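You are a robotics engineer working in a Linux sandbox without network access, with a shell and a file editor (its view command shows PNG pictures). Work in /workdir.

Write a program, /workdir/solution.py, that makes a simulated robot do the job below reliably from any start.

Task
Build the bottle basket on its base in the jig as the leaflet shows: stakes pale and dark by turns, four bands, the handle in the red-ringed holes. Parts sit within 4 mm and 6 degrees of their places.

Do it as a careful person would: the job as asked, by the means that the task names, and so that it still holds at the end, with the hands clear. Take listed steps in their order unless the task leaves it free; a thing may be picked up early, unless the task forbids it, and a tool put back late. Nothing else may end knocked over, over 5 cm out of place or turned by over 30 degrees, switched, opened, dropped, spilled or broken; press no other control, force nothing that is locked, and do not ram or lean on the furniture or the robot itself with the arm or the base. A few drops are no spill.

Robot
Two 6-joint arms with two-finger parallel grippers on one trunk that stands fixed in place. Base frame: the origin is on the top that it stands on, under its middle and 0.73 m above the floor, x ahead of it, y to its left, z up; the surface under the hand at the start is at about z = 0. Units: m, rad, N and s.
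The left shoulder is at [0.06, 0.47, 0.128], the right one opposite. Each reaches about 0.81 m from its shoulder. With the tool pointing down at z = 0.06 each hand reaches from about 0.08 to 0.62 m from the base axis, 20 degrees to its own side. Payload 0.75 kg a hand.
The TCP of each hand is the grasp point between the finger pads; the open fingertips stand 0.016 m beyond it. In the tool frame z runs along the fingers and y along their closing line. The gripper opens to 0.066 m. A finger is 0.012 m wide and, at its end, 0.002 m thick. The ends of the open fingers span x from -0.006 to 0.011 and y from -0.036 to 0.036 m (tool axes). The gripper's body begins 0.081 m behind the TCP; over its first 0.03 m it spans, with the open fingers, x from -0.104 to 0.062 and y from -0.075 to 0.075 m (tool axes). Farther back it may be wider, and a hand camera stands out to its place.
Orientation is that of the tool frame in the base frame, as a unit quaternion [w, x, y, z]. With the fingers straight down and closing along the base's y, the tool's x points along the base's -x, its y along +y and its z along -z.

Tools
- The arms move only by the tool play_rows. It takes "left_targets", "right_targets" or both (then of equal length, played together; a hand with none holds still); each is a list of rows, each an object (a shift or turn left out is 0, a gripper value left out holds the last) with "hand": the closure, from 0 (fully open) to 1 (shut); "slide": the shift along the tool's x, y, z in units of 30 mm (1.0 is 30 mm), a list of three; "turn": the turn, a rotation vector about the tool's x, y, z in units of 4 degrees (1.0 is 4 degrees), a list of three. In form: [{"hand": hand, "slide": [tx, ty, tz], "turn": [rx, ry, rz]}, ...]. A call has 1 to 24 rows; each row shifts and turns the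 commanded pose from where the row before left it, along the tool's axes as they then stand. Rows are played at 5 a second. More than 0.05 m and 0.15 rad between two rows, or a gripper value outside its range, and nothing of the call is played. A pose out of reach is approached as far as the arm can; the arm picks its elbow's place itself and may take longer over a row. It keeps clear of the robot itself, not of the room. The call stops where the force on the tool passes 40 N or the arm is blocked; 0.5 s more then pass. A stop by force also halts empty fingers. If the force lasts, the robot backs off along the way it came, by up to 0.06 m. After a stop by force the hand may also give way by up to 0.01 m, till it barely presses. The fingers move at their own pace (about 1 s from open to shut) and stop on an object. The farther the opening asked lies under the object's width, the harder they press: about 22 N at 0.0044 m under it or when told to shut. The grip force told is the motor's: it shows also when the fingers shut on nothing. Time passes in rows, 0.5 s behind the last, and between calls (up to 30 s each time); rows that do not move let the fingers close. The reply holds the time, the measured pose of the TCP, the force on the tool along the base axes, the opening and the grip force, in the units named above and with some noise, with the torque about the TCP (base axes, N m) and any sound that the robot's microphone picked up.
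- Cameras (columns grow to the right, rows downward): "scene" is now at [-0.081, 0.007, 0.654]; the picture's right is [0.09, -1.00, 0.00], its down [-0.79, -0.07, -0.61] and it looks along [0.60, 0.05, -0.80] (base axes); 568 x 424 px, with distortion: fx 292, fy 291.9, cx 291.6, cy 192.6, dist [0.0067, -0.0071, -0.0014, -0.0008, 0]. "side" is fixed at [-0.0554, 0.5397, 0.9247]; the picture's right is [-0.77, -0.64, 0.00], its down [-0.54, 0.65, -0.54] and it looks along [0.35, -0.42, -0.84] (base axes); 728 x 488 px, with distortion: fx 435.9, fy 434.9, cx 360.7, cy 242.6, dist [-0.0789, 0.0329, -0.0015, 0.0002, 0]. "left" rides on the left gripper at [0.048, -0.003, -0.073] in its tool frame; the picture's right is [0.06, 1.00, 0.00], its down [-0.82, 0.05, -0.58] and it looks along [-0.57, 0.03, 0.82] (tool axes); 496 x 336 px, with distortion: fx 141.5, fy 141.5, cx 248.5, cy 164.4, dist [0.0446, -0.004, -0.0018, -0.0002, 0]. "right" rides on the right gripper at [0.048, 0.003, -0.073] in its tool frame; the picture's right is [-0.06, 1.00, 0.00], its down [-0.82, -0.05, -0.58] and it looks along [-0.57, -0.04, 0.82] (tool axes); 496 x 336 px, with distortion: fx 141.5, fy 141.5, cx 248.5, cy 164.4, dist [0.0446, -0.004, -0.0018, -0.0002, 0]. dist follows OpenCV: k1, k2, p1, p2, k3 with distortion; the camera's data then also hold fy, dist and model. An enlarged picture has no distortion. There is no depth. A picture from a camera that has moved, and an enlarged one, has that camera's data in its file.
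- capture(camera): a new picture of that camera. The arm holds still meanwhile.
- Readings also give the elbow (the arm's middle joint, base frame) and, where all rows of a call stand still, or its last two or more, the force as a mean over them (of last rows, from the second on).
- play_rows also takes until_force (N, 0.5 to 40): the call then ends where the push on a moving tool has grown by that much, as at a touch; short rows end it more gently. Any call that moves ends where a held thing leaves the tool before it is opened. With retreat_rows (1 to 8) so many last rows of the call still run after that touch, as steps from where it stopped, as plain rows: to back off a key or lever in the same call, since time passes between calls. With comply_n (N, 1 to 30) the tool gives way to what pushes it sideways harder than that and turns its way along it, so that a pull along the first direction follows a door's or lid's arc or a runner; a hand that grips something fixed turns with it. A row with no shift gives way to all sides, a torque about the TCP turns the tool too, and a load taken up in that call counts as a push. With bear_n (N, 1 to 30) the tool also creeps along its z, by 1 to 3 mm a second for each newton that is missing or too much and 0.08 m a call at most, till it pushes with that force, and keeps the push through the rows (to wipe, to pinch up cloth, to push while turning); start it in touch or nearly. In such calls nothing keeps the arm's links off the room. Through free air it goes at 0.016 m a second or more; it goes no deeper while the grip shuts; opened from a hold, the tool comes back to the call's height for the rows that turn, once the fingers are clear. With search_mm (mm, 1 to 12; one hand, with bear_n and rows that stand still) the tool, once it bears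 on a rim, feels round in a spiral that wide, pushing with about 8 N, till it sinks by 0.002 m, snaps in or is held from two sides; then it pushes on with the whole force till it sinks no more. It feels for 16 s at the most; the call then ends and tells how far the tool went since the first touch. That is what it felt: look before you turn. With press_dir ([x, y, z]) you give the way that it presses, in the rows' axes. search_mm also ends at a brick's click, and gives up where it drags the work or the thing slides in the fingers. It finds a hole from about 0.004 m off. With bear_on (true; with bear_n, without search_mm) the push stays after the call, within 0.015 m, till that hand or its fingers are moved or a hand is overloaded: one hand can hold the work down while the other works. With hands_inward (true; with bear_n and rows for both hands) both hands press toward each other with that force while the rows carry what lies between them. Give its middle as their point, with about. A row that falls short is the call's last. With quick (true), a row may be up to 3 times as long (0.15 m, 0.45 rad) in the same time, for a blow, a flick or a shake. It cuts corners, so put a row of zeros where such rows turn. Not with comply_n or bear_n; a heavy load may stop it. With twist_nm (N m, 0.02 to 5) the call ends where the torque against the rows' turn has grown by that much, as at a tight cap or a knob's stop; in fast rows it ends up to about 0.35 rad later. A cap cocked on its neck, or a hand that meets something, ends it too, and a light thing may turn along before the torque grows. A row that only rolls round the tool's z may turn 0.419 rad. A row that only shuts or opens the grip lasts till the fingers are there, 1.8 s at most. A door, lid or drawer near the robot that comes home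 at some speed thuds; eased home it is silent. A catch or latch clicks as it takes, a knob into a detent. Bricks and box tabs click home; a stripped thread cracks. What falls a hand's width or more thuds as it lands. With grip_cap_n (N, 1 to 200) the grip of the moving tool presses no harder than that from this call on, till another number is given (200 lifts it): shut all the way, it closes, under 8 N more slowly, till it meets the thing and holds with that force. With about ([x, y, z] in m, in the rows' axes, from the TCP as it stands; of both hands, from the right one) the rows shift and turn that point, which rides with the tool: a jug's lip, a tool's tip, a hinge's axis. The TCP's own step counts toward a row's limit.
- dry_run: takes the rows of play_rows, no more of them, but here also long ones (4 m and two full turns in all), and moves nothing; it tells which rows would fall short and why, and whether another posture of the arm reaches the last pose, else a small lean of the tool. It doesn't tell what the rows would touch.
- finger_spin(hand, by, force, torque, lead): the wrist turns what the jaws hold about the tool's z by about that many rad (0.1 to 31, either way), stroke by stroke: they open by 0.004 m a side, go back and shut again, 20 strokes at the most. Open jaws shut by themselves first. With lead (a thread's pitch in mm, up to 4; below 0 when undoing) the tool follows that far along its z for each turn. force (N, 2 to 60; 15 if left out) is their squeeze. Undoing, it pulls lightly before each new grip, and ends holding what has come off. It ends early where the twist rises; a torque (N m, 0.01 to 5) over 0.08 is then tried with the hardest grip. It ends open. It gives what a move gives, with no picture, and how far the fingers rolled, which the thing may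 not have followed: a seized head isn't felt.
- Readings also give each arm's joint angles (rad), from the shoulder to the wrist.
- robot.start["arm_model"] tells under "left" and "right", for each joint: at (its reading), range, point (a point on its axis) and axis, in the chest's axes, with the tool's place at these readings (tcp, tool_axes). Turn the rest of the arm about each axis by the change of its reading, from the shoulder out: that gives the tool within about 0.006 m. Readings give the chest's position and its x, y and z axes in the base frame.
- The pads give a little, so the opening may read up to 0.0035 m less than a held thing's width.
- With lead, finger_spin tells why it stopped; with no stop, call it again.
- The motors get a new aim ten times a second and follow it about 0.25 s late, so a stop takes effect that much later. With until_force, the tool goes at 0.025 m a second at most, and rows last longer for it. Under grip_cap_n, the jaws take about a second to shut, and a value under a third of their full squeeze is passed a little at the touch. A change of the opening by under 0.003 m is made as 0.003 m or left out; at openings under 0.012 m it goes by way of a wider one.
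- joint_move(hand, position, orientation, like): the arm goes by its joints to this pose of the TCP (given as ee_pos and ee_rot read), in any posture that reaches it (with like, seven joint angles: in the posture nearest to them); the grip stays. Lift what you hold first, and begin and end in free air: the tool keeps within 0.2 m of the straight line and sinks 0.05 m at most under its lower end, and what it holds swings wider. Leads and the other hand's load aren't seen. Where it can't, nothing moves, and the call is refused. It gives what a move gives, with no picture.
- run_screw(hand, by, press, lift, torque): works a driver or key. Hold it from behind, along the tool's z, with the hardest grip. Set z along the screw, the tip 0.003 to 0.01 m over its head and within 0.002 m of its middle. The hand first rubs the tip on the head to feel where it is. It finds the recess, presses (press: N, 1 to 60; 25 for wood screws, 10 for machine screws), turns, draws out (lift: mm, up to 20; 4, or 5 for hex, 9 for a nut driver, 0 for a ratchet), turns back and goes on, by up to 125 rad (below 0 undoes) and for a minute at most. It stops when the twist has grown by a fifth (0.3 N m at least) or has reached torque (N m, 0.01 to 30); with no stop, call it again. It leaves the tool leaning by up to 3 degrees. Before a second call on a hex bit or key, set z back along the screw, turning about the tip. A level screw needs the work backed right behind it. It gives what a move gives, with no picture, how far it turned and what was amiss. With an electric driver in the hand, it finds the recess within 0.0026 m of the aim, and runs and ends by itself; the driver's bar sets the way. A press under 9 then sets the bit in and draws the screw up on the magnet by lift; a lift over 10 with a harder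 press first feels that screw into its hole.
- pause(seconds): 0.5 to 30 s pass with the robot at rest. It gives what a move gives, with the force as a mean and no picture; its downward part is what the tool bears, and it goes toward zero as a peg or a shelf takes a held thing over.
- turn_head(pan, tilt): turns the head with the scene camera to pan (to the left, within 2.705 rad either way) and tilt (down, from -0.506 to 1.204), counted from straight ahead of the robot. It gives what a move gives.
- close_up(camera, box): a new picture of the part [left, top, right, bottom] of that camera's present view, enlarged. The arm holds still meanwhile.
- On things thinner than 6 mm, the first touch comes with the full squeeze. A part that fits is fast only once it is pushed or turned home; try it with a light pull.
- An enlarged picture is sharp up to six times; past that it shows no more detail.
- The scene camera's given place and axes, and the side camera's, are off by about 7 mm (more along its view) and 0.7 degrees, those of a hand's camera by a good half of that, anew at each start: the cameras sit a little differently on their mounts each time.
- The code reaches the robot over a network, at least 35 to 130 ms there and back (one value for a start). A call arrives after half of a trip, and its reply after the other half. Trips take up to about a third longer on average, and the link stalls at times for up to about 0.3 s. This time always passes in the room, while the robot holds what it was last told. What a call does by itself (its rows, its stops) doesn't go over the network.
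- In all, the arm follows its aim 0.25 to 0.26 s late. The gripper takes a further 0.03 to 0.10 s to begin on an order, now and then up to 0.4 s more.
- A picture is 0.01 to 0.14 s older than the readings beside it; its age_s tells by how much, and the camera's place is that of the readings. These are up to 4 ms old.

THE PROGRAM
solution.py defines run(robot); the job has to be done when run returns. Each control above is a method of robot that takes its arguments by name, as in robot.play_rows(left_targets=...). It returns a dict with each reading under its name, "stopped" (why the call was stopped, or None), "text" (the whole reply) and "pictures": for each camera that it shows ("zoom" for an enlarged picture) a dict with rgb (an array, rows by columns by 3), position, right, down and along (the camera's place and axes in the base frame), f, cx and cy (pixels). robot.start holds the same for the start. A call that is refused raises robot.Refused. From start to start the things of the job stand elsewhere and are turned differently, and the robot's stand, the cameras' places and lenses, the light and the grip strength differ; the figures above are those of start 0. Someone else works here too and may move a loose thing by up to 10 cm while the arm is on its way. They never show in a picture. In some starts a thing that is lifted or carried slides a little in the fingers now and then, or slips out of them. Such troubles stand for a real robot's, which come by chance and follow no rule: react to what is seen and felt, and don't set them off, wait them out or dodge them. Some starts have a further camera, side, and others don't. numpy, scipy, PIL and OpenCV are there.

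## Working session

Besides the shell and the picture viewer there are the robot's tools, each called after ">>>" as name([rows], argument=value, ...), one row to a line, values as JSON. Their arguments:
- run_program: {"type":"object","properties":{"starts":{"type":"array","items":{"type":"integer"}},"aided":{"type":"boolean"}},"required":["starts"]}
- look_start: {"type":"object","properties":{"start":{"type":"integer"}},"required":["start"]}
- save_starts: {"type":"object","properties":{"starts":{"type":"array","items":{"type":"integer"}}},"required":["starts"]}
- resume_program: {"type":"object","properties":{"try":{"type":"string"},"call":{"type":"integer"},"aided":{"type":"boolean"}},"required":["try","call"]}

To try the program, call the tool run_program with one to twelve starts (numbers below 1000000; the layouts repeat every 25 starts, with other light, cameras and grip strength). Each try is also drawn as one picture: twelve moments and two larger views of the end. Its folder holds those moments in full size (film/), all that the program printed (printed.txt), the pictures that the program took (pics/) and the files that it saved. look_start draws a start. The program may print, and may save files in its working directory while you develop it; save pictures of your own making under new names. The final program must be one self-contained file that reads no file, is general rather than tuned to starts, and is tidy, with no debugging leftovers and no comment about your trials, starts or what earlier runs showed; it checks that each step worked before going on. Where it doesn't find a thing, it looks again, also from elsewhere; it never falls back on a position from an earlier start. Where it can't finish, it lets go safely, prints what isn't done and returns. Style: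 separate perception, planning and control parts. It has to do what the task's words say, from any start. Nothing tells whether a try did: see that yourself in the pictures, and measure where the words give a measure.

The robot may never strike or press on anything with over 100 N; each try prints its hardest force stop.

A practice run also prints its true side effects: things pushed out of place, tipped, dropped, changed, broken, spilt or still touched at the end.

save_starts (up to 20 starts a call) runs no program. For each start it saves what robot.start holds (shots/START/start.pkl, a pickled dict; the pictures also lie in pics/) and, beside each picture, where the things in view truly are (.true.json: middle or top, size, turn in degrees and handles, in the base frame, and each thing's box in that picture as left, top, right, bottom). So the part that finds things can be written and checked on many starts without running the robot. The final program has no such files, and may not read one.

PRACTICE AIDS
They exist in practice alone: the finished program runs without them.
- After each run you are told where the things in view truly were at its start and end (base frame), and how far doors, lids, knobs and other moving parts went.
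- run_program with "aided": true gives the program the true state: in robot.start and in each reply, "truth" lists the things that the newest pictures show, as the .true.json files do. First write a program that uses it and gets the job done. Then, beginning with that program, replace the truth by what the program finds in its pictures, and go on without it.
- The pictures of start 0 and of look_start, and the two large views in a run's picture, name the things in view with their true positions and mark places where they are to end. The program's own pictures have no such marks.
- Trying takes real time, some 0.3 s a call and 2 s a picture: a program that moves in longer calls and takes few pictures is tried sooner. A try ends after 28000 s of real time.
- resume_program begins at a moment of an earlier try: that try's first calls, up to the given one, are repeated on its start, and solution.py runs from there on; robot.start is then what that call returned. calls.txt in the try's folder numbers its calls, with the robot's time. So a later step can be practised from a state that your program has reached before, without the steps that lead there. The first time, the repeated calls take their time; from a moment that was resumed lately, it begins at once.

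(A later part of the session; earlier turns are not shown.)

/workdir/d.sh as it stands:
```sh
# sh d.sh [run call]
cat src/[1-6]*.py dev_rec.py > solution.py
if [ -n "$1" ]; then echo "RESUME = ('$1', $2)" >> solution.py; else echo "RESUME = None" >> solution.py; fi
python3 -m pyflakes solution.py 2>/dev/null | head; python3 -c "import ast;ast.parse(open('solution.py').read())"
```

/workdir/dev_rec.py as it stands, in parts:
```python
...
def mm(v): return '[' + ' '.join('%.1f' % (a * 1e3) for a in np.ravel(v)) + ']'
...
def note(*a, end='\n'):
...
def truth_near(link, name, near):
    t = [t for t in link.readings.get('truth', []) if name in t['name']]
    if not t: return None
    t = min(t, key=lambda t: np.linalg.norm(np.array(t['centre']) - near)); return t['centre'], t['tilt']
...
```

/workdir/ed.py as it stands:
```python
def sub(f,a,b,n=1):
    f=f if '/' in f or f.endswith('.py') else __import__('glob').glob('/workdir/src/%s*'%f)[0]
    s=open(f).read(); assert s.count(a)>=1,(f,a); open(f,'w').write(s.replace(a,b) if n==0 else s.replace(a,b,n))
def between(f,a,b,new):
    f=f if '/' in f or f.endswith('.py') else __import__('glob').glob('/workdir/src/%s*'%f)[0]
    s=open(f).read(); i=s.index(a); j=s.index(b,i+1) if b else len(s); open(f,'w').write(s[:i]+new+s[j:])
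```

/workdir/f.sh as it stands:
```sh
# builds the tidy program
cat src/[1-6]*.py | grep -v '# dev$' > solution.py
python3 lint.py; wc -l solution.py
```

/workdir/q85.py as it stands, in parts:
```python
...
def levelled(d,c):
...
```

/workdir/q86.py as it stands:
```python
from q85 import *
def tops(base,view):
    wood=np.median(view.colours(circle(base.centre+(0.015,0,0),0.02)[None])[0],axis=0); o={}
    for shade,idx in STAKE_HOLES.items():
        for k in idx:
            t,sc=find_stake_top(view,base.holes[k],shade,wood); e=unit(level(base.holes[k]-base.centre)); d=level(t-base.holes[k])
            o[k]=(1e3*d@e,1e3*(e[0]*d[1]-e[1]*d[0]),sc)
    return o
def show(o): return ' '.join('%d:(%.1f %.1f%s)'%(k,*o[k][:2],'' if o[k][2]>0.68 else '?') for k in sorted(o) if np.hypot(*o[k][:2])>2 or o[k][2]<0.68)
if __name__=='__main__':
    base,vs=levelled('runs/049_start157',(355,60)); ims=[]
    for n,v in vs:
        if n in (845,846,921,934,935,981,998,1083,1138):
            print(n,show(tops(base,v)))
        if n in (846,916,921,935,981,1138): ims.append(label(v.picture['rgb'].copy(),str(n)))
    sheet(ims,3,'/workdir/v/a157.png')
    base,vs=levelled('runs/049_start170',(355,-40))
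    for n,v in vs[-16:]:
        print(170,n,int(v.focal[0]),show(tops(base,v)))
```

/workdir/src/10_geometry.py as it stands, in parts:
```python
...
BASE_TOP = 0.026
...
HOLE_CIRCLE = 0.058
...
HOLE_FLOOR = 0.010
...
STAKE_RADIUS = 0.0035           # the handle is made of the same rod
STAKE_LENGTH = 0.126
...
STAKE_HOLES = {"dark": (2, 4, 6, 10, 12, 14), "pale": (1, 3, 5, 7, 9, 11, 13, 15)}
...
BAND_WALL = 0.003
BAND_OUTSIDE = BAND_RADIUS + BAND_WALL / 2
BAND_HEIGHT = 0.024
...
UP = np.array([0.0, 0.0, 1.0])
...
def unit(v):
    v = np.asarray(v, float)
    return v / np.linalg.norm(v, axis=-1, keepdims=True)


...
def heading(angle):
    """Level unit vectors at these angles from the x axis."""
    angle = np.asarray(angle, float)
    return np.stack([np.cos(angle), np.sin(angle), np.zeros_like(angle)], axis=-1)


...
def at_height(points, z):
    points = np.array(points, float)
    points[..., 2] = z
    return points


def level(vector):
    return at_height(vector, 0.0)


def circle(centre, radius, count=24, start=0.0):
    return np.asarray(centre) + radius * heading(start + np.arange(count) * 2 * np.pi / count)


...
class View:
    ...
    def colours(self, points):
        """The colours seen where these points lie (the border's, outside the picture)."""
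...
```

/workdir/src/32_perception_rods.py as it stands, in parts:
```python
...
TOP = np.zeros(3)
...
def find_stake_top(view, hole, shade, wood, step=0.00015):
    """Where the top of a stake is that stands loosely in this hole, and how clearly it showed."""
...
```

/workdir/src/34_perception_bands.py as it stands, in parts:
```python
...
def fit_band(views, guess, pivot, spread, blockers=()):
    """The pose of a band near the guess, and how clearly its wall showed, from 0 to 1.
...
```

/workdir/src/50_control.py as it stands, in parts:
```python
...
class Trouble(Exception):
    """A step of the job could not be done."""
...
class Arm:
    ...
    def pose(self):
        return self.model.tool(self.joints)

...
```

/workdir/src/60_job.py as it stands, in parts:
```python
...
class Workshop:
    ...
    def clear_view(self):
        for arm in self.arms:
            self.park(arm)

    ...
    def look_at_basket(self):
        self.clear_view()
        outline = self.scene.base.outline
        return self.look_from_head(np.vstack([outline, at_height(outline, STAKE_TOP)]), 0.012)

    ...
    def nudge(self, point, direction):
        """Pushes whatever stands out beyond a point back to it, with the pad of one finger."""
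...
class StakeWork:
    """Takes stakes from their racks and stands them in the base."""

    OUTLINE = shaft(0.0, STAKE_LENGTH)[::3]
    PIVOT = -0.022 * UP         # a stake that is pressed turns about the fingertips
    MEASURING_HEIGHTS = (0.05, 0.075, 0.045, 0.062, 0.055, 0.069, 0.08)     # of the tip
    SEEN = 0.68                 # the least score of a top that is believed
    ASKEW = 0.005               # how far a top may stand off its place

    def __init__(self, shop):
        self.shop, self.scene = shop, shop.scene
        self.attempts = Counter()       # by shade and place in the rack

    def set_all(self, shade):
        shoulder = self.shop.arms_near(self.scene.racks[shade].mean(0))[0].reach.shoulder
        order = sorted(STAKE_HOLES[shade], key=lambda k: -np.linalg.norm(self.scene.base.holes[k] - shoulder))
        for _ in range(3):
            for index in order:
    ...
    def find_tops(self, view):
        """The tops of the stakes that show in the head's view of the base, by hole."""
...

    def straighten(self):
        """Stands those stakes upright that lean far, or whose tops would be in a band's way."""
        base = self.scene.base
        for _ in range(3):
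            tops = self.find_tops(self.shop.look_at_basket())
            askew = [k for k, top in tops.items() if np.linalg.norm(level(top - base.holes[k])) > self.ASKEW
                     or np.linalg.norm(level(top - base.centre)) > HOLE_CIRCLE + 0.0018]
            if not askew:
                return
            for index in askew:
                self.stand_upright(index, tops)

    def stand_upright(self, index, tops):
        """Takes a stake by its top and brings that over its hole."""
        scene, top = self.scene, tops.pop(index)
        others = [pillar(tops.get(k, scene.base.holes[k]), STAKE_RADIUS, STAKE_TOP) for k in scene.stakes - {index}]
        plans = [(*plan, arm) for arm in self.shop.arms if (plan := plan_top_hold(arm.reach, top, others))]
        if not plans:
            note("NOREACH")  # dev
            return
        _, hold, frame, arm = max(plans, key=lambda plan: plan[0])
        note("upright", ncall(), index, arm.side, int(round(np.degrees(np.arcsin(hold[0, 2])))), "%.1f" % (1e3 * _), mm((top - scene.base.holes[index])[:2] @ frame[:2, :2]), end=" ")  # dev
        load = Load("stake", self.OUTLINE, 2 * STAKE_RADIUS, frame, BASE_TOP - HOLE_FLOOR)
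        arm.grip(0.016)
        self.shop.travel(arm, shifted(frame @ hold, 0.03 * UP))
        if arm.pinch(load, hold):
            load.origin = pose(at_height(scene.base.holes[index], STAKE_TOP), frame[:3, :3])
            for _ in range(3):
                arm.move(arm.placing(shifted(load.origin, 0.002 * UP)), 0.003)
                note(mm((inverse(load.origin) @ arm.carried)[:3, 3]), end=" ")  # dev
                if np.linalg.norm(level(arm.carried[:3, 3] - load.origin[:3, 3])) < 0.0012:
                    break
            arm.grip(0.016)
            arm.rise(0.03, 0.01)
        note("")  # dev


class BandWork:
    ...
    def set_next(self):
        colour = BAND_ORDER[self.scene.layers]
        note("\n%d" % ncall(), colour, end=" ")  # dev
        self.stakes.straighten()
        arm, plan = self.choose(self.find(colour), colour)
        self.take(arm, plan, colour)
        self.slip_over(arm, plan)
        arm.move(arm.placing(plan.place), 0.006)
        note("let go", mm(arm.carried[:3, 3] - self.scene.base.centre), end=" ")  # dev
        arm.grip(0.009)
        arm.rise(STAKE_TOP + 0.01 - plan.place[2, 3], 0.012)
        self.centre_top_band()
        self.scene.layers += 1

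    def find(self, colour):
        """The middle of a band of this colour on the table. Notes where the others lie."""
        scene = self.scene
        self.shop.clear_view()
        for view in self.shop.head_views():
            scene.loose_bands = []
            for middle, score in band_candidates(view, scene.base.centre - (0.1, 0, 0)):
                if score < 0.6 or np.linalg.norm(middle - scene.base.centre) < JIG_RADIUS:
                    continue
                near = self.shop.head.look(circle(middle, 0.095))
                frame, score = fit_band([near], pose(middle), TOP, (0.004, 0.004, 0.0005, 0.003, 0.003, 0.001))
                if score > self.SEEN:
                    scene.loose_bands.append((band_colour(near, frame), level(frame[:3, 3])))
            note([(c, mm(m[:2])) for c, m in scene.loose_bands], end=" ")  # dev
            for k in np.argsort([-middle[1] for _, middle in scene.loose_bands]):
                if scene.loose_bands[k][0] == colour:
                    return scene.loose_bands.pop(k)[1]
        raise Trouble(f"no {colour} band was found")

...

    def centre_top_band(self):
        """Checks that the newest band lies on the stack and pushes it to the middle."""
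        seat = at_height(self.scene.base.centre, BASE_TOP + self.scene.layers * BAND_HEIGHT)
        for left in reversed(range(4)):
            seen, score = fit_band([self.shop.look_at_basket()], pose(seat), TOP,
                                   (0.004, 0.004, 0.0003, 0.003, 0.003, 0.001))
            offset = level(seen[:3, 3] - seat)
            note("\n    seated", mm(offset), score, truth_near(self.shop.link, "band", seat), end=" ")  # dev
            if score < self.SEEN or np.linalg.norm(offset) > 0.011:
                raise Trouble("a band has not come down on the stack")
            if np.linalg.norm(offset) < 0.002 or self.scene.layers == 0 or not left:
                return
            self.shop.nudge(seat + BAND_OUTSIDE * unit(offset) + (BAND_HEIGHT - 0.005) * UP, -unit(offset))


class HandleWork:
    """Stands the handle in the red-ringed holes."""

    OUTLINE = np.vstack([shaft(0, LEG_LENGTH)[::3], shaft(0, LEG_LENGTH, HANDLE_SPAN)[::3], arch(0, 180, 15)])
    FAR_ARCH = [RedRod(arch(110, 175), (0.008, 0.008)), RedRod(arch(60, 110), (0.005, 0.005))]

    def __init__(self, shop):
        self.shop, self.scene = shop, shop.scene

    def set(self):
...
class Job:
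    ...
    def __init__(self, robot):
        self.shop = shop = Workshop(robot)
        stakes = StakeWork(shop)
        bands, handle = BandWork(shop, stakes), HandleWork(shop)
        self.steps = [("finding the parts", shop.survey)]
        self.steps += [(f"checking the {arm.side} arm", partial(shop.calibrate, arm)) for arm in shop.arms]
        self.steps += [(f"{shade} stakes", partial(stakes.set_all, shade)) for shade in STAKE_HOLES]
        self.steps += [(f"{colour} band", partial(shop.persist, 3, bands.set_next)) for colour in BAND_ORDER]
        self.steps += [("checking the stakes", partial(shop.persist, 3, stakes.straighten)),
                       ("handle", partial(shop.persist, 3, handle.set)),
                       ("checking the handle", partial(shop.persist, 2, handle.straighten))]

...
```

View /workdir/v/a.png

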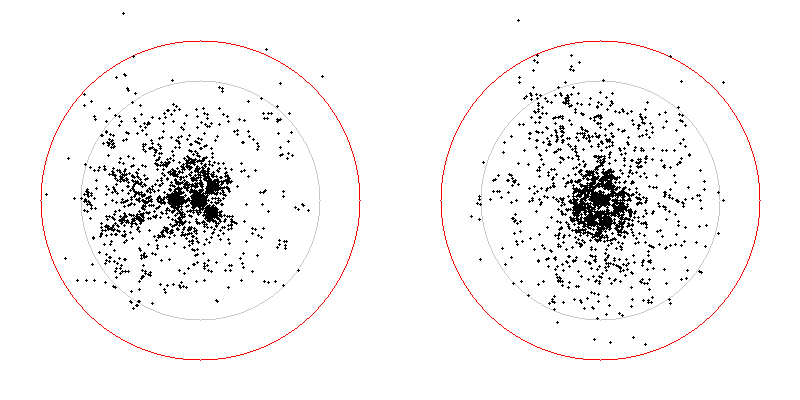

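```bash
cd /workdir && tail -32 src/34_perception_bands.py | head -5; grep -n "^def \|^class " src/34* ; cat dev_rec.py; python3 - <<'E'
from ed import *
s=open('src/34_perception_bands.py').read()
add='''def band_play(base, tops, layer):
    """By hole: how far the stakes let the band of a layer lie off towards the opposite side."""
    holes, seen = base.holes[list(tops)], np.reshape(list(tops.values()), (-1, 3))
    outward = unit(level(holes - base.centre))
    share = (BASE_TOP + layer * BAND_HEIGHT - HOLE_FLOOR) / STAKE_LENGTH
    gaps = BAND_OUTSIDE - BAND_WALL - HOLE_CIRCLE - STAKE_RADIUS + share * ((holes - seen) * outward).sum(1)
    limits = np.maximum(gaps, 1e-4) / np.maximum(outward @ outward.T, 1e-6)
    return dict(zip(tops, limits.min(1, initial=1.0)))


'''
assert s.rstrip().endswith('return frame, float(score)')
open('src/34_perception_bands.py','w').write(s.rstrip('\n')+'\n\n\n'+add.rstrip('\n')+'\n'+s[len(s.rstrip('\n'))+1:])
E
tail -c 300 src/34_perception_bands.py | cat -A | tail -5; cat > q88.py <<'E'
from q86 import *
import q81,q83
for n,R in (('048',q81.R),('049',q83.R)):
  for s,(c,_,_) in R.items():
    base,vs=levelled(f'runs/{n}_start{s}',c)
    std=max(set(round(v.focal[0]) for _,v in vs),key=lambda f:sum(round(v.focal[0])==f for _,v in vs))
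    k,v=[(k,v) for k,v in vs if round(v.focal[0])==std and k<vs[-1][0]-40][-1]
    wood=np.median(v.colours(circle(base.centre+(0.015,0,0),0.02)[None])[0],axis=0); T={}
    for shade,idx in STAKE_HOLES.items():
        for j in idx:
            t,sc=find_stake_top(v,base.holes[j],shade,wood)
            if sc>0.68: T[j]=t
    p=band_play(base,T,2)
    print(s,k,len(T),'max play %.1f'%(1e3*max(p.values())),[j for j in p if p[j]>0.0032])
E
python3 q88.py
```

```text
        - along ** 2 / (2 * BAND_RADIUS) * outward[:, None]
    step = offsets[1] - offsets[0]
    rims = (tones(view.colours(middle + (side * half[:, None] * across)[:, None])) for side in (-1, 1))
    one, other = (edge_score(slopes(rim, 2, step).mean(0)) for rim in rims)
    return places, across, (one + other + np.minimum(one, other)) / 3
8:def band_wall(count=48, z=BAND_HEIGHT / 2):
12:def band_candidates(view, centre, reach=0.7, step=0.003):
29:def band_colour(view, frame):
38:def wall_profiles(view, frame, offsets, blockers):
64:def fit_band(views, guess, pivot, spread, blockers=()):


# ---- development only ----
import pickle as _pickle, traceback as _tb, copy as _copy
np.set_printoptions(precision=4, suppress=True, linewidth=160)
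class _Recorder:
    def __init__(s, robot):
        s._r = robot; s.start = robot.start; s.Refused = robot.Refused; s.log = []
    def __getattr__(s, name):
        def call(**k):
            try: r = getattr(s._r, name)(**k)
            except s.Refused as e:
                s.log.append((name, k, {'refused': str(e)})); raise
            c = dict(r); c['pictures'] = {n: {a: b for a, b in p.items() if a != 'rgb'} for n, p in r.get('pictures', {}).items()}
            s.log.append((name, k, c)); return r
        return call
_run = run
_REC = [None]; _JOB = [None]; _STATES = {}; _BASE = [0]
def _load():
    st = _pickle.load(open('/workdir/runs/%s/states.pkl' % RESUME[0], 'rb')); return st['start'], st['states'][RESUME[1]]
def run(robot):
    replaying = getattr(robot, 'replaying', 0) is True
    rec = _REC[0] = robot if replaying else _Recorder(robot)
    real = rec.start
    if RESUME: rec.start = _load()[0]; _BASE[0] = RESUME[1]
    try: _run(rec)
    finally:
        if not replaying:
            _pickle.dump((real, rec.log), open('rec.pkl', 'wb')); _pickle.dump(dict(start=rec.start, states=_STATES), open('states.pkl', 'wb'))
            print('\n' + ' '.join('%s=%d' % kv for kv in _COUNT.items()), 'calls', ncall())
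def checkpoint():
    job = _JOB[0]; shop = job.shop; sc = dict(vars(shop.scene)); sc['base'] = (sc['base'].centre, sc['base'].angle)
    _STATES[ncall()] = _copy.deepcopy(dict(scene=sc, corr=shop.head.correction, lens=dict(shop.head.lens.picture, rgb=np.zeros((shop.head.lens.height, shop.head.lens.width, 0))), left=len(job.steps), middle=shop.middle, target=shop.head.target,
        arms=[(a.model.values, a.model.weight, a.aim, a.sag, a.sightings, a.model.middle) for a in shop.arms]))
def restore(job):
    _JOB[0] = job
    if not RESUME: return
    st = _load()[1]; shop = job.shop; shop.link.call('pause', seconds=0.5)
    vars(shop.scene).update(st['scene']); shop.scene.base = Base(*st['scene']['base']); shop.head.correction = st['corr']; shop.head.lens = View(st['lens']); del job.steps[:len(job.steps) - st['left']]
    shop.middle = st.get('middle', shop.middle); shop.head.target = st.get('target', shop.middle)
    for a in shop.arms: a.reach.keep_within(shop.scene.table)
    for a, v in zip(shop.arms, st['arms']): a.model.values, a.model.weight, a.aim, a.sag, a.sightings, a.model.middle = (*v, np.zeros(3))[:6]; a.joints = a.read_joints()
def mm(v): return '[' + ' '.join('%.1f' % (a * 1e3) for a in np.ravel(v)) + ']'
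def ncall(): return _BASE[0] + len(_REC[0].log)
_COUNT = {}; _NOTES = []
def note(*a, end='\n'):
    def f(x):
        if isinstance(x, (float, np.floating)): return '%.2f' % x
        if isinstance(x, np.ndarray): return '[' + ' '.join('%.2f' % v for v in x.ravel()) + ']'
        return str(x)
    t = ' '.join(map(f, a)); _NOTES.append(t + end)
    for w in ('MISS', 'TROUBLE', 'CAUGHT', 'nudge', 'byhead', 'upright', 'NOREACH', 'UNSEEN', 'crown', 'STOPPED', 'AGAIN'):
        if w in t: _COUNT[w] = _COUNT.get(w, 0) + 1
    if getattr(_REC[0], 'replaying', 0) is True: print(t, end=end)
    else: open('notes.txt', 'a').write(t + end)
def truth_near(link, name, near):
    t = [t for t in link.readings.get('truth', []) if name in t['name']]
    if not t: return None
    t = min(t, key=lambda t: np.linalg.norm(np.array(t['centre']) - near)); return t['centre'], t['tilt']
FORCE_RELAY = False
FORCE_HEAD = False
BASE_TOP + layer * BAND_HEIGHT - HOLE_FLOOR) / STAKE_LENGTH$
    gaps = BAND_OUTSIDE - BAND_WALL - HOLE_CIRCLE - STAKE_RADIUS + share * ((holes - seen) * outward).sum(1)$
    limits = np.maximum(gaps, 1e-4) / np.maximum(outward @ outward.T, 1e-6)$
    return dict(zip(tops, limits.min(1, initial=1.0)))$
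125 908 13 max play 4.3 [10, 11]
126 846 14 max play 2.9 []
128 997 12 max play 4.5 [11]
130 822 14 max play 2.5 []
133 884 14 max play 2.3 []
135 884 14 max play 2.2 []
137 945 14 max play 2.3 []
139 944 14 max play 2.3 []
141 777 14 max play 2.4 []
144 940 14 max play 2.6 []
147 850 14 max play 2.2 []
149 836 14 max play 3.0 []
152 817 8 max play 1.8 []
154 878 14 max play 2.3 []
156 818 14 max play 2.6 []
157 998 14 max play 3.5 [10, 11]
159 789 14 max play 2.6 []
161 877 14 max play 3.5 [10]
163 789 14 max play 2.2 []
165 836 14 max play 2.3 []
167 837 14 max play 2.2 []
168 852 14 max play 3.0 []
170 922 14 max play 2.5 []
171 851 14 max play 2.3 []
```

```bash
cd /workdir && python3 - <<'E'
from ed import *
sub('60','''    ASKEW = 0.005               # how far a top may stand off its place
''','''    ASKEW = 0.005               # how far a top may stand off its place
    PLAY = 0.0032               # how far the stakes may let a covered band lie off its place
''')
between('60','    def straighten(self):\n        """Stands those stakes upright','    def stand_upright(self','''    def askew(self, tops):
        """The stakes that lean far, stand in the next band's way, or leave a covered band too much play."""
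        base = self.scene.base
        play = band_play(base, tops, max(self.scene.layers - 2, 0))
        note("play %.1f" % (1e3 * max(play.values(), default=0)), end=" ")  # dev
        return [k for k, top in tops.items()
                if np.linalg.norm(level(top - base.holes[k])) > self.ASKEW
                or np.linalg.norm(level(top - base.centre)) > HOLE_CIRCLE + 0.0018
                or play[k] > self.PLAY]

    def straighten(self):
        """Stands the stakes upright that are askew. Tells whether there were any."""
        for rounds in range(3):
            tops = self.find_tops(self.shop.look_at_basket())
            askew = self.askew(tops)
            if not askew:
                return rounds > 0
            for index in askew:
                note("upright", index, end=" ")  # dev
                self.stand_upright(index, tops)
        return True

''')
sub('60','''        self.stakes.straighten()
        arm, plan = self.choose''','''        self.settle()
        arm, plan = self.choose''')
sub('60','''        self.centre_top_band()
        self.scene.layers += 1
''','''        if FORCE_SHOVE and self.scene.layers == 3: shove(self.shop)  # dev
        self.centre(self.scene.layers)
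        self.scene.layers += 1

    def settle(self):
        """Sets the stakes and the top band right by turns, since moving the one may disturb the other."""
        for _ in range(3):
            if not (self.stakes.straighten() and self.scene.layers and self.centre(self.scene.layers - 1)):
                return
''')
s=open('src/60_job.py').read()
a=s.index('    def centre_top_band'); b=s.index('class HandleWork')
s=s[:a]+'''    def centre(self, layer):
        """Checks that the top band lies on the stack and pushes it to the middle. Tells whether it had to."""
        seat = at_height(self.scene.base.centre, BASE_TOP + layer * BAND_HEIGHT)
        for pushes in range(4):
            seen, score = fit_band([self.shop.look_at_basket()], pose(seat), TOP,
                                   (0.004, 0.004, 0.0003, 0.003, 0.003, 0.001))
            offset = level(seen[:3, 3] - seat)
            note("\\n    seated", mm(offset), score, truth_near(self.shop.link, "band", seat), end=" ")  # dev
            if score < self.SEEN or np.linalg.norm(offset) > 0.011:
                raise Trouble("a band has not come down on the stack")
            if np.linalg.norm(offset) < 0.002 or layer == 0 or pushes == 3:
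                return pushes > 0
            self.shop.nudge(seat + BAND_OUTSIDE * unit(offset) + (BAND_HEIGHT - 0.005) * UP, -unit(offset))


'''+s[b:]
s=s.replace('("checking the stakes", partial(shop.persist, 3, stakes.straighten))','("checking stakes and bands", partial(shop.persist, 3, bands.settle))')
s=s.replace('''            for k in np.argsort([-middle[1] for _, middle in scene.loose_bands]):
''','''            if FORCE_SHOVE and scene.layers == 1: return scene.loose_bands.pop(min((m[1], k) for k, (c, m) in enumerate(scene.loose_bands) if c == colour)[1])[1]  # dev
            for k in np.argsort([-middle[1] for _, middle in scene.loose_bands]):
''')
open('src/60_job.py','w').write(s)
open('dev_rec.py','a').write('''FORCE_SHOVE = True
def shove(shop):
    shop.scene.layers += 1; shop.clear_view(); shop.scene.layers -= 1
    d = heading(np.random.default_rng(int(1e6 * shop.link.readings['clock']) % 1000).uniform(-np.pi, np.pi))
    seat = at_height(shop.scene.base.centre, BASE_TOP + 3 * BAND_HEIGHT - 0.006)
    shop.nudge(seat + (BAND_OUTSIDE - 0.005) * d, -d); shop.look_at_basket()
    note("\\nSHOVED", d, truth_near(shop.link, "striped", seat), "centre", shop.scene.base.centre)
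''')
E
grep -n "upright" src/60_job.py; sh f.sh; sh d.sh
```

```text
138:            feet, _ = find_uprights(view, shade, self.scene.base.centre, 0.42, 0.003)
140:            feet, score = find_uprights(near, shade, feet.mean(0), 0.05, 0.001)
387:        """Stands the stakes upright that are askew. Tells whether there were any."""
394:                note("upright", index, end=" ")  # dev
395:                self.stand_upright(index, tops)
398:    def stand_upright(self, index, tops):
407:        note("upright", ncall(), index, arm.side, int(round(np.degrees(np.arcsin(hold[0, 2])))), "%.1f" % (1e3 * _), mm((top - scene.base.holes[index])[:2] @ frame[:2, :2]), end=" ")  # dev
656:        """Checks that the handle stands in its holes, and sets it upright if it leans."""
unused: ['run']
undefined: []
2249 solution.py
```

>>> run_program(starts=[157,161,147,170,141,149], aided=true)

```text
start 157: the program ran to its end; ended at 1085 s after 973 calls; force stops 0; side effects: none; picture: runs/050_start157/film.png
truly, at the start (base frame, m): pale stake middle [0.4, 0.311, 0.069], turned -90.0 degrees; pale stake middle [0.44, 0.311, 0.069], turned -90.0 degrees; pale stake middle [0.4, 0.277, 0.069], turned -90.0 degrees; pale stake middle [0.44, 0.277, 0.069], turned -90.0 degrees; pale stake middle [0.4, 0.243, 0.069], turned -90.0 degrees; pale stake middle [0.441, 0.242, 0.069], turned -90.0 degrees; pale stake middle [0.399, 0.208, 0.069], turned -90.0 degrees; pale stake middle [0.44, 0.209, 0.069], turned -90.0 degrees; dark stake middle [0.4, -0.091, 0.069], turned -90.0 degrees; dark stake middle [0.44, -0.091, 0.069], turned -90.0 degrees; dark stake middle [0.4, -0.125, 0.069], turned -90.0 degrees; dark stake middle [0.44, -0.125, 0.069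], turned -90.0 degrees; dark stake middle [0.4, -0.159, 0.069], turned -90.0 degrees; dark stake middle [0.44, -0.159, 0.069], turned -90.0 degrees; black woven band middle [0.176, -0.105, 0.012], turned -112.0 degrees; striped woven band middle [0.327, 0.553, 0.012], turned 58.0 degrees
truly, at the end (base frame, m): pale stake middle [0.377, 0.006, 0.073], turned -131.0 degrees; pale stake middle [0.408, 0.082, 0.073], turned -139.0 degrees; pale stake middle [0.407, 0.039, 0.073], turned -94.0 degrees; pale stake middle [0.301, 0.04, 0.073], turned -149.0 degrees; pale stake middle [0.331, 0.008, 0.073], turned -68.0 degrees; pale stake middle [0.301, 0.082, 0.073], turned -91.0 degrees; pale stake middle [0.375, 0.114, 0.073], turned -96.0 degrees; pale stake middle [0.333, 0.114, 0.073], turned -106.0 degrees; dark stake middle [0.395, 0.1, 0.073], turned -84.0 degrees; dark stake middle [0.314, 0.019, 0.073], turned -72.0 degrees; dark stake middle [0.314, 0.101, 0.073], turned -69.0 degrees; dark stake middle [0.297, 0.06, 0.073], turned -68.0 degrees; dark stake middle [0.411, 0.061, 0.073], turned -51.0 degrees; dark stake middle [0.396, 0.019, 0.073], turned -78.0 degrees; black woven band middle [0.354, 0.06, 0.038], turned -176.0 degrees; striped woven band middle [0.352, 0.06, 0.086], turned 58.0 degrees
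Trying again, because the red band was not gripped.
The basket is built.

AGAIN=16 upright=8 TROUBLE=1 nudge=3 crown=2 calls 973

start 161: the program ran to its end; ended at 1159 s after 1013 calls; force stops 0; side effects: none; picture: runs/050_start161/film.png
truly, at the start (base frame, m): pale stake middle [0.4, 0.311, 0.069], turned -90.0 degrees; pale stake middle [0.44, 0.311, 0.069], turned -90.0 degrees; pale stake middle [0.4, 0.277, 0.069], turned -90.0 degrees; pale stake middle [0.44, 0.277, 0.069], turned -90.0 degrees; pale stake middle [0.4, 0.243, 0.069], turned -90.0 degrees; pale stake middle [0.441, 0.242, 0.069], turned -90.0 degrees; pale stake middle [0.399, 0.208, 0.069], turned -90.0 degrees; pale stake middle [0.44, 0.209, 0.069], turned -90.0 degrees; dark stake middle [0.4, -0.091, 0.069], turned -90.0 degrees; dark stake middle [0.44, -0.091, 0.069], turned -90.0 degrees; dark stake middle [0.4, -0.125, 0.069], turned -90.0 degrees; dark stake middle [0.44, -0.125, 0.069], turned -90.0 degrees; dark stake middle [0.4, -0.159, 0.069], turned -90.0 degrees; dark stake middle [0.44, -0.159, 0.069], turned -90.0 degrees; black woven band middle [0.157, -0.08, 0.012], turned 19.0 degrees; striped woven band middle [0.341, 0.499, 0.012], turned -11.0 degrees
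truly, at the end (base frame, m): pale stake middle [0.375, 0.008, 0.073], turned -109.0 degrees; pale stake middle [0.409, 0.082, 0.073], turned -133.0 degrees; pale stake middle [0.408, 0.038, 0.073], turned -68.0 degrees; pale stake middle [0.302, 0.038, 0.073], turned -149.0 degrees; pale stake middle [0.333, 0.006, 0.073], turned -84.0 degrees; pale stake middle [0.301, 0.082, 0.073], turned -89.0 degrees; pale stake middle [0.377, 0.114, 0.073], turned -92.0 degrees; pale stake middle [0.333, 0.113, 0.073], turned -112.0 degrees; dark stake middle [0.395, 0.099, 0.073], turned -90.0 degrees; dark stake middle [0.314, 0.019, 0.073], turned -72.0 degrees; dark stake middle [0.314, 0.101, 0.073], turned -69.0 degrees; dark stake middle [0.297, 0.06, 0.073], turned -70.0 degrees; dark stake middle [0.413, 0.06, 0.073], turned -45.0 degrees; dark stake middle [0.396, 0.019, 0.073], turned -77.0 degrees; black woven band middle [0.355, 0.059, 0.038], turned -51.0 degrees; striped woven band middle [0.353, 0.059, 0.086], turned -16.0 degrees
Trying again, because the striped band was not gripped.
The basket is built.

MISS=1 AGAIN=14 upright=12 TROUBLE=1 nudge=3 calls 1013

start 147: the program ran to its end; ended at 1291 s after 1162 calls; force stops 0; side effects: none; picture: runs/050_start147/film.png
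truly, at the start (base frame, m): pale stake middle [0.4, 0.161, 0.069], turned -90.0 degrees; pale stake middle [0.44, 0.161, 0.069], turned -90.0 degrees; pale stake middle [0.4, 0.127, 0.069], turned -90.0 degrees; pale stake middle [0.44, 0.127, 0.069], turned -90.0 degrees; pale stake middle [0.4, 0.093, 0.069], turned -90.0 degrees; pale stake middle [0.441, 0.092, 0.069], turned -90.0 degrees; pale stake middle [0.399, 0.058, 0.069], turned -90.0 degrees; pale stake middle [0.44, 0.059, 0.069], turned -90.0 degrees; dark stake middle [0.4, -0.241, 0.069], turned -90.0 degrees; dark stake middle [0.44, -0.241, 0.069], turned -90.0 degrees; dark stake middle [0.4, -0.275, 0.069], turned -90.0 degrees; dark stake middle [0.44, -0.275, 0.069], turned -90.0 degrees; dark stake middle [0.4, -0.309, 0.069], turned -90.0 degrees; dark stake middle [0.44, -0.309, 0.069], turned -90.0 degrees; black woven band middle [0.166, -0.256, 0.012], turned -106.0 degrees; striped woven band middle [0.37, 0.292, 0.012], turned 3.0 degrees
truly, at the end (base frame, m): pale stake middle [0.408, -0.068, 0.073], turned -78.0 degrees; pale stake middle [0.376, -0.037, 0.073], turned -97.0 degrees; pale stake middle [0.301, -0.113, 0.073], turned -94.0 degrees; pale stake middle [0.3, -0.068, 0.073], turned -79.0 degrees; pale stake middle [0.332, -0.144, 0.073], turned -101.0 degrees; pale stake middle [0.333, -0.038, 0.073], turned -106.0 degrees; pale stake middle [0.377, -0.141, 0.073], turned -112.0 degrees; pale stake middle [0.408, -0.112, 0.073], turned -83.0 degrees; dark stake middle [0.313, -0.05, 0.073], turned -74.0 degrees; dark stake middle [0.313, -0.132, 0.073], turned -70.0 degrees; dark stake middle [0.412, -0.09, 0.073], turned -82.0 degrees; dark stake middle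 [0.296, -0.09, 0.073], turned -48.0 degrees; dark stake middle [0.395, -0.049, 0.073], turned -25.0 degrees; dark stake middle [0.396, -0.131, 0.073], turned -84.0 degrees; black woven band middle [0.354, -0.09, 0.038], turned 122.0 degrees; striped woven band middle [0.353, -0.09, 0.086], turned 21.0 degrees
The basket is built.

AGAIN=15 MISS=1 upright=16 nudge=4 crown=5 calls 1162

start 170: the program ran to its end; ended at 1091 s after 963 calls; force stops 0; side effects: none; picture: runs/050_start170/film.png
truly, at the start (base frame, m): pale stake middle [0.4, 0.211, 0.069], turned -90.0 degrees; pale stake middle [0.44, 0.211, 0.069], turned -90.0 degrees; pale stake middle [0.4, 0.177, 0.069], turned -90.0 degrees; pale stake middle [0.44, 0.177, 0.069], turned -90.0 degrees; pale stake middle [0.4, 0.143, 0.069], turned -90.0 degrees; pale stake middle [0.441, 0.142, 0.069], turned -90.0 degrees; pale stake middle [0.399, 0.108, 0.069], turned -90.0 degrees; pale stake middle [0.44, 0.109, 0.069], turned -90.0 degrees; dark stake middle [0.4, -0.191, 0.069], turned -90.0 degrees; dark stake middle [0.44, -0.191, 0.069], turned -90.0 degrees; dark stake middle [0.4, -0.225, 0.069], turned -90.0 degrees; dark stake middle [0.44, -0.225, 0.069], turned -90.0 degrees; dark stake middle [0.4, -0.259, 0.069], turned -90.0 degrees; dark stake middle [0.44, -0.259, 0.069], turned -90.0 degrees; black woven band middle [0.144, -0.124, 0.012], turned -63.0 degrees; striped woven band middle [0.409, 0.376, 0.012], turned 73.0 degrees
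truly, at the end (base frame, m): pale stake middle [0.378, -0.093, 0.073], turned -121.0 degrees; pale stake middle [0.333, -0.094, 0.073], turned -94.0 degrees; pale stake middle [0.409, -0.062, 0.073], turned -39.0 degrees; pale stake middle [0.302, -0.062, 0.073], turned -128.0 degrees; pale stake middle [0.407, -0.019, 0.073], turned -61.0 degrees; pale stake middle [0.302, -0.018, 0.073], turned -73.0 degrees; pale stake middle [0.377, 0.014, 0.073], turned -94.0 degrees; pale stake middle [0.333, 0.014, 0.073], turned -102.0 degrees; dark stake middle [0.396, -0.08, 0.073], turned -86.0 degrees; dark stake middle [0.314, -0.081, 0.073], turned -78.0 degrees; dark stake middle [0.412, -0.041, 0.073], turned -85.0 degrees; dark stake middle [0.297, -0.04, 0.073], turned -66.0 degrees; dark stake middle [0.396, 0.001, 0.073], turned -25.0 degrees; dark stake middle [0.314, 0.001, 0.073], turned -73.0 degrees; black woven band middle [0.355, -0.04, 0.038], turned -134.0 degrees; striped woven band middle [0.354, -0.04, 0.086], turned 83.0 degrees
Trying again, because the red band was not gripped.
The basket is built.

AGAIN=14 MISS=1 upright=6 TROUBLE=1 nudge=3 crown=2 calls 963

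start 141: the program ran to its end; ended at 1097 s after 951 calls; force stops 0; side effects: none; picture: runs/050_start141/film.png
truly, at the start (base frame, m): pale stake middle [0.35, 0.211, 0.069], turned -90.0 degrees; pale stake middle [0.39, 0.211, 0.069], turned -90.0 degrees; pale stake middle [0.35, 0.177, 0.069], turned -90.0 degrees; pale stake middle [0.39, 0.177, 0.069], turned -90.0 degrees; pale stake middle [0.35, 0.143, 0.069], turned -90.0 degrees; pale stake middle [0.391, 0.142, 0.069], turned -90.0 degrees; pale stake middle [0.349, 0.108, 0.069], turned -90.0 degrees; pale stake middle [0.39, 0.109, 0.069], turned -90.0 degrees; dark stake middle [0.35, -0.191, 0.069], turned -90.0 degrees; dark stake middle [0.39, -0.191, 0.069], turned -90.0 degrees; dark stake middle [0.35, -0.225, 0.069], turned -90.0 degrees; dark stake middle [0.39, -0.225, 0.069], turned -90.0 degrees; dark stake middle [0.35, -0.259, 0.069], turned -90.0 degrees; dark stake middle [0.39, -0.259, 0.069], turned -90.0 degrees; black woven band middle [0.088, -0.166, 0.012], turned 111.0 degrees; striped woven band middle [0.242, 0.356, 0.012], turned 122.0 degrees
truly, at the end (base frame, m): pale stake middle [0.328, -0.094, 0.073], turned -63.0 degrees; pale stake middle [0.283, -0.094, 0.073], turned -84.0 degrees; pale stake middle [0.359, -0.063, 0.073], turned -115.0 degrees; pale stake middle [0.252, -0.063, 0.073], turned -124.0 degrees; pale stake middle [0.358, -0.02, 0.073], turned -77.0 degrees; pale stake middle [0.252, -0.018, 0.073], turned -73.0 degrees; pale stake middle [0.328, 0.013, 0.073], turned -93.0 degrees; pale stake middle [0.284, 0.013, 0.073], turned -104.0 degrees; dark stake middle [0.347, -0.082, 0.073], turned -81.0 degrees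; dark stake middle [0.264, -0.081, 0.073], turned -70.0 degrees; dark stake middle [0.363, -0.043, 0.073], turned -108.0 degrees; dark stake middle [0.247, -0.04, 0.073], turned -69.0 degrees; dark stake middle [0.347, 0.0, 0.073], turned -109.0 degrees; dark stake middle [0.265, 0.001, 0.073], turned -81.0 degrees; black woven band middle [0.305, -0.04, 0.038], turned 26.0 degrees; striped woven band middle [0.305, -0.04, 0.086], turned -137.0 degrees
The basket is built.

AGAIN=13 MISS=2 upright=10 nudge=3 calls 951

start 149: the program ran to its end; ended at 1219 s after 1072 calls; force stops 0; side effects: none; picture: runs/050_start149/film.png
truly, at the start (base frame, m): pale stake middle [0.4, 0.261, 0.069], turned -90.0 degrees; pale stake middle [0.44, 0.261, 0.069], turned -90.0 degrees; pale stake middle [0.4, 0.227, 0.069], turned -90.0 degrees; pale stake middle [0.44, 0.227, 0.069], turned -90.0 degrees; pale stake middle [0.4, 0.193, 0.069], turned -90.0 degrees; pale stake middle [0.441, 0.192, 0.069], turned -90.0 degrees; pale stake middle [0.399, 0.158, 0.069], turned -90.0 degrees; pale stake middle [0.44, 0.159, 0.069], turned -90.0 degrees; dark stake middle [0.4, -0.141, 0.069], turned -90.0 degrees; dark stake middle [0.44, -0.141, 0.069], turned -90.0 degrees; dark stake middle [0.4, -0.175, 0.069], turned -90.0 degrees; dark stake middle [0.44, -0.175, 0.069], turned -90.0 degrees; dark stake middle [0.4, -0.209, 0.069], turned -90.0 degrees; dark stake middle [0.44, -0.209, 0.069], turned -90.0 degrees; black woven band middle [0.132, -0.096, 0.012], turned 90.0 degrees; striped woven band middle [0.295, 0.382, 0.012], turned 164.0 degrees
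truly, at the end (base frame, m): pale stake middle [0.377, -0.044, 0.073], turned -131.0 degrees; pale stake middle [0.333, -0.044, 0.073], turned -105.0 degrees; pale stake middle [0.406, -0.012, 0.073], turned -89.0 degrees; pale stake middle [0.301, -0.013, 0.073], turned -125.0 degrees; pale stake middle [0.407, 0.031, 0.073], turned -78.0 degrees; pale stake middle [0.301, 0.032, 0.073], turned -76.0 degrees; pale stake middle [0.376, 0.061, 0.073], turned -99.0 degrees; pale stake middle [0.333, 0.062, 0.073], turned -105.0 degrees; dark stake middle [0.396, -0.031, 0.073], turned -83.0 degrees; dark stake middle [0.314, -0.031, 0.073], turned -76.0 degrees; dark stake middle [0.413, 0.01, 0.073], turned -110.0 degrees; dark stake middle [0.299, 0.01, 0.073], turned -79.0 degrees; dark stake middle [0.395, 0.049, 0.073], turned -112.0 degrees; dark stake middle [0.315, 0.051, 0.073], turned -71.0 degrees; black woven band middle [0.355, 0.009, 0.038], turned 18.0 degrees; striped woven band middle [0.353, 0.008, 0.086], turned -149.0 degrees
The basket is built.

AGAIN=19 nudge=4 upright=4 crown=6 calls 1072
```

```bash
cd /workdir && for s in 157 161 147 170 141 149; do echo "== $s"; sed -n '/SHOVED/,/handle/p' runs/050_start$s/notes.txt | sed 's/upright [0-9]* upright/upright/g' | cut -c1-420; grep "top band" runs/050_start$s/notes.txt | sed 's/.*top band/top band/'; done
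```

```text
== 157
SHOVED [0.65 0.76 0.00] ([0.35, 0.057, 0.086], 0) centre [0.35 0.05 0.03]

    seated [-3.0 -3.8 0.0] 0.65 ([0.35, 0.057, 0.086], 0) nudge left [0.7 -0.1 2.1] 
    seated [1.2 -0.4 0.0] 0.70 ([0.351, 0.057, 0.086], 0) 
tops 12[-4.2 0.6] 14[-3.0 -3.6] 5[0.3 4.2] 7[-2.4 3.6] 11[-3.6 0.9] 13[-3.0 -2.4] 15[-2.7 -4.5]
play 4.2 upright 796 14 left 0 12.0 [0.7 -4.6] op 5.70 [-1.0 0.0 -0.2] 
upright 808 13 left 0 10.7 [1.4 -3.6] op 5.70 [-0.5 -2.7 1.6] [0.5 -1.6 3.6] [0.4 -1.1 3.8] 
upright 822 15 left 0 11.6 [1.7 -5.0] op 5.70 [-0.2 -2.4 -0.0] [-0.1 -1.7 0.0] [0.1 -1.5 0.2] 

tops 12[-3.9 0.9] 5[0.6 4.2] 7[-2.4 3.6] 11[-3.3 0.9] 15[-3.6 0.3]
play 2.4 
    seated [2.7 1.4 0.0] 0.69 ([0.352, 0.059, 0.086], 0) nudge left [-1.0 0.4 1.7] 
    seated [-0.4 0.5 0.0] 0.69 ([0.352, 0.059, 0.086], 0) 
tops 12[-4.2 0.6] 14[-3.0 -2.4] 5[0.6 4.2] 7[-2.4 3.6] 11[-3.6 0.9] 15[-3.9 0.3]
play 2.6 
853 handle standing [7.0 -0.9 -0.1] [0.69 0.69 0.62 0.49] 2.59 op 5.70 held [-1.4 0.9 1.5 0.1 1.2 1.5 0.1 -0.7 2.9] [0.70 0.69 0.75 0.55 0.65 0.60 0.61] 2.17 AGAIN held [-1.8 1.1 0.8 0.5 1.0 0.8 0.5 -0.7 2.8] [0.70 0.71 0.74 0.55 0.65 0.60 0.65] 2.35 held [-0.9 0.5 0.1 -0.5 -0.1 0.1 -0.5 0.1 0.4] [0.64 0.73 0.71 0.56 0.67 0.73 0.56] 2.70 
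top band [-0.3 0.6]
== 161
SHOVED [0.65 0.76 0.00] ([0.352, 0.057, 0.086], 0) centre [0.35 0.06 0.03]

    seated [-4.3 -5.0 0.0] 0.64 ([0.352, 0.057, 0.086], 0) nudge left [1.6 0.3 1.9] 
    seated [0.1 -0.1 0.0] 0.67 ([0.352, 0.057, 0.086], 0) 
tops 12[-2.7 -1.2] 14[-3.6 -4.2] 1[2.4 -4.5] 9[-2.4 3.0] 11[-4.8 -3.3] 13[-2.4 -3.0] 15[-1.8 -4.5]
play 4.5 upright 837 14 left 0 12.0 [0.8 -5.5] op 5.60 [0.5 -0.4 0.1] 
upright 849 1 left 0 7.6 [5.1 0.6] op 5.60 [1.3 -0.6 0.2] [0.3 -1.0 0.4] 
upright 862 11 right 30 7.7 [-5.1 2.9] op 5.60 [-2.5 0.4 0.4] [-1.5 0.2 0.4] [-1.4 0.1 0.4] 
upright 877 13 left 0 11.2 [1.7 -3.5] op 5.50 [0.2 -1.7 -0.0] [0.1 -1.5 1.7] [0.0 -1.4 1.9] 
upright 892 15 left 0 11.6 [1.6 -4.6] op 5.40 [0.6 -0.5 -0.2] 

tops 9[-4.2 2.7] 15[2.4 -1.8]
play 2.3 
    seated [0.7 2.2 0.0] 0.67 ([0.352, 0.059, 0.086], 0) nudge left [0.5 1.0 0.7] 
    seated [-0.2 -0.4 0.0] 0.66 ([0.352, 0.059, 0.086], 0) 
tops 9[-4.2 2.7]
play 2.4 
921 handle standing [5.9 -2.6 0.9] [0.67 0.68 0.67 0.56] 2.76 op 5.80 held [-1.1 0.8 -0.9 2.4 0.1 -0.8 2.3 -0.3 2.2] [0.66 0.73 0.71 0.55 0.65 0.61 0.61] 2.02 AGAIN held [-1.1 0.9 0.0 2.1 0.5 0.1 2.1 -0.0 2.8] [0.67 0.72 0.69 0.55 0.65 0.62 0.60] 2.55 held [-0.4 0.4 0.3 -0.4 0.2 0.3 -0.4 0.3 0.3] [0.65 0.73 0.71 0.57 0.66 0.70 0.53] 1.04 
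top band [0.4 -1.1]
== 147
SHOVED [0.65 0.76 0.00] ([0.352, -0.094, 0.086], 0) centre [0.35 -0.09 0.03]

    seated [-4.2 -4.4 0.0] 0.64 ([0.352, -0.094, 0.086], 0) nudge right [0.2 0.1 1.2] 
    seated [-0.8 -0.4 0.0] 0.66 ([0.352, -0.093, 0.086], 0) 
tops 6[2.4 2.4] 12[-3.9 -1.8] 14[-3.6 -3.9] 1[1.8 -4.2] 5[3.6 1.5] 9[-1.8 4.5] 13[-5.1 1.5] 15[-1.8 -4.5]
play 4.5 upright 861 14 left 30 5.1 [-0.1 -5.3] op 5.80 [0.1 -1.0 -0.2] 
upright 873 13 left 30 7.9 [-3.5 -4.0] op 5.80 [-0.7 -0.0 4.4] 
upright 885 15 left 20 9.8 [2.3 -4.2] op 5.80 [0.1 -1.2 -0.1] [-0.9 -0.9 -0.1] [-0.9 -0.3 0.6] 

tops 6[1.8 1.8] 12[-5.7 -1.5] 1[1.5 -4.2] 7[3.0 3.0] 9[-2.4 4.8]
play 3.6 upright 901 12 right 0 10.3 [-2.5 5.4] op 5.80 [-2.0 0.8 3.0] [-1.4 0.4 2.9] [0.6 -0.6 2.9] 
upright 915 7 right 0 9.7 [4.1 -1.0] op 5.80 [1.6 0.0 -0.3] [0.8 0.1 0.0] 
upright 928 9 right 0 11.6 [1.2 5.2] op 5.80 [0.5 0.5 0.2] 

tops 6[1.8 2.1] 1[1.5 -3.9] 9[-0.3 3.9]
play 2.5 
    seated [0.2 1.9 0.0] 0.66 ([0.354, -0.091, 0.086], 0) 
943 handle standing [6.7 -3.8 0.7] [0.65 0.65 0.66 0.51] 2.48 op 5.80 held [0.5 -0.3 0.4 1.2 -0.0 0.4 1.2 -0.8 1.0] [0.66 0.69 0.66 0.58 0.66 0.63 0.54] 1.78 AGAIN held [-0.2 0.2 -1.5 1.9 -0.3 -1.5 1.9 -1.1 0.2] [0.59 0.68 0.71 0.59 0.65 0.65 0.62] 1.69 AGAIN held [0.2 0.1 0.3 1.3 0.1 0.3 1.3 -0.8 1.3] [0.65 0.70 0.68 0.59 0.65 0.64 0.59] 0.53 held [0.1 0.1 -0.3 0.1 0.2 -0.3 0.1 0.4 -0.4] [0.65 0.76 0.67 0.60 0.68 0.
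top band [-0.8 -0.2]
== 170
SHOVED [0.65 0.76 0.00] ([0.352, -0.043, 0.086], 0) centre [0.37 -0.04 0.03]

    seated [-4.6 -4.8 0.0] 0.63 ([0.352, -0.043, 0.086], 0) nudge right [0.1 -1.5 0.4] 
    seated [0.0 0.2 0.0] 0.66 ([0.352, -0.043, 0.086], 0) 
tops 12[-3.9 -2.1] 14[-3.9 -4.5] 13[-3.3 -3.0] 15[-2.1 -5.1]
play 4.5 upright 812 14 left 20 9.2 [-0.3 -5.9] op 5.80 [-0.2 -1.1 0.0] 
upright 824 15 left 10 10.9 [2.2 -5.0] op 5.80 [0.2 -0.0 2.8] 

tops 12[-3.3 -2.4] 13[-3.3 -3.0]
play 2.3 
    seated [1.5 1.8 0.0] 0.66 ([0.354, -0.042, 0.086], 0) nudge left [-0.1 0.7 -1.8] 
    seated [-0.4 -0.1 0.0] 0.63 ([0.354, -0.042, 0.086], 0) 
tops 12[-3.6 -2.4] 13[-3.0 -3.0]
play 2.6 
853 handle standing [7.0 -3.3 0.7] [0.67 0.67 0.70 0.49] 3.07 op 6.10 held [-0.7 0.1 -0.8 1.9 0.5 -0.8 1.9 -1.0 1.5] [0.69 0.68 0.69 0.55 0.64 0.62 0.58] 2.16 AGAIN held [-0.5 0.2 -1.1 2.1 0.4 -1.1 2.1 -1.0 1.2] [0.67 0.70 0.68 0.55 0.65 0.62 0.53] 2.07 held [-0.3 -0.1 1.0 -0.7 0.4 1.0 -0.7 0.4 0.7] [0.61 0.71 0.63 0.55 0.65 0.62 0.48] 2.66 
top band [0.8 -0.3]
== 141
SHOVED [0.65 0.76 0.00] ([0.302, -0.044, 0.086], 0) centre [0.30 -0.04 0.03]

    seated [-4.1 -2.6 0.0] 0.61 ([0.302, -0.044, 0.086], 0) nudge right [0.1 0.1 1.8] 
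    seated [-1.2 -0.4 0.0] 0.65 ([0.302, -0.044, 0.086], 0) 
tops 10[-4.2 -0.3] 12[-3.3 -3.3] 14[-3.3 -3.9] 1[0.6 -5.7] 5[1.2 -2.4] 9[-0.9 2.4] 13[-3.0 -2.7] 15[-2.1 -4.2]
play 4.4 upright 837 14 left 10 10.5 [0.3 -5.1] op 5.50 [-0.3 -1.3 0.2] [-0.6 -0.9 0.2] 
upright 850 1 right 0 10.0 [-2.7 -5.1] op 5.50 [-0.5 -2.8 5.1] [-0.3 -2.3 4.8] [0.3 -1.8 4.7] 
upright 865 15 left 0 11.2 [1.4 -4.5] op 5.20 [0.5 -0.6 0.8] 

tops 12[0.3 -4.8] 13[-2.4 -3.6]
play 2.6 
    seated [0.5 0.7 0.0] 0.63 ([0.304, -0.043, 0.086], 0) 
881 handle standing [6.3 -2.8 0.6] [0.69 0.68 0.61 0.50] 2.54 op 5.70 held [-0.3 0.5 0.7 -0.7 1.6 0.7 -0.7 0.6 0.4] [0.65 0.70 0.72 0.52 0.00 0.59 0.60] 1.20 held [-0.6 0.2 -0.3 -0.0 0.3 -0.3 -0.0 0.4 0.2] [0.68 0.74 0.73 0.55 0.57 0.65 0.55] 1.87 
top band [1.1 2.1]
== 149
SHOVED [0.65 0.76 0.00] ([0.352, 0.007, 0.086], 0) centre [0.37 -0.01 0.03]

    seated [-3.5 -3.5 0.0] 0.64 ([0.352, 0.007, 0.086], 0) nudge right [-0.0 -1.3 0.2] 
    seated [-0.9 -0.9 0.0] 0.67 ([0.352, 0.007, 0.086], 0) 
tops 2[3.6 -1.2] 6[2.7 1.8] 14[-3.0 -3.0] 3[3.6 -1.5] 7[1.2 3.0] 11[-3.6 -0.6] 13[-1.8 -1.5] 15[-2.7 -3.9]
play 3.4 upright 813 14 left 10 10.8 [-0.1 -4.2] op 5.40 [-0.9 -0.3 -0.4] 
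upright 825 15 left 0 11.6 [0.8 -4.7] op 5.40 [-0.3 -0.2 1.2] 

tops 2[4.2 -1.2] 6[2.1 1.8] 3[3.3 -1.5] 7[0.9 3.0] 11[-3.6 -0.6]
play 2.5 
    seated [0.3 0.2 0.0] 0.68 ([0.353, 0.008, 0.086], 0) 
840 handle standing [7.0 -0.9 -0.3] [0.64 0.60 0.60 0.46] 2.16 op 5.80 held [-1.0 0.8 1.4 0.1 1.4 1.4 0.1 -2.2 2.3] [0.65 0.65 0.69 0.56 0.66 0.62 0.64] 1.61 AGAIN held [-0.9 0.7 1.1 0.1 1.4 1.1 0.0 -2.2 1.9] [0.69 0.66 0.67 0.58 0.66 0.62 0.62] 1.98 held [-0.5 0.4 -0.7 0.2 0.2 -0.7 0.2 -0.1 -0.1] [0.63 0.70 0.68 0.54 0.70 0.68 0.46] 1.53 
top band [0.2 -1.0]
```

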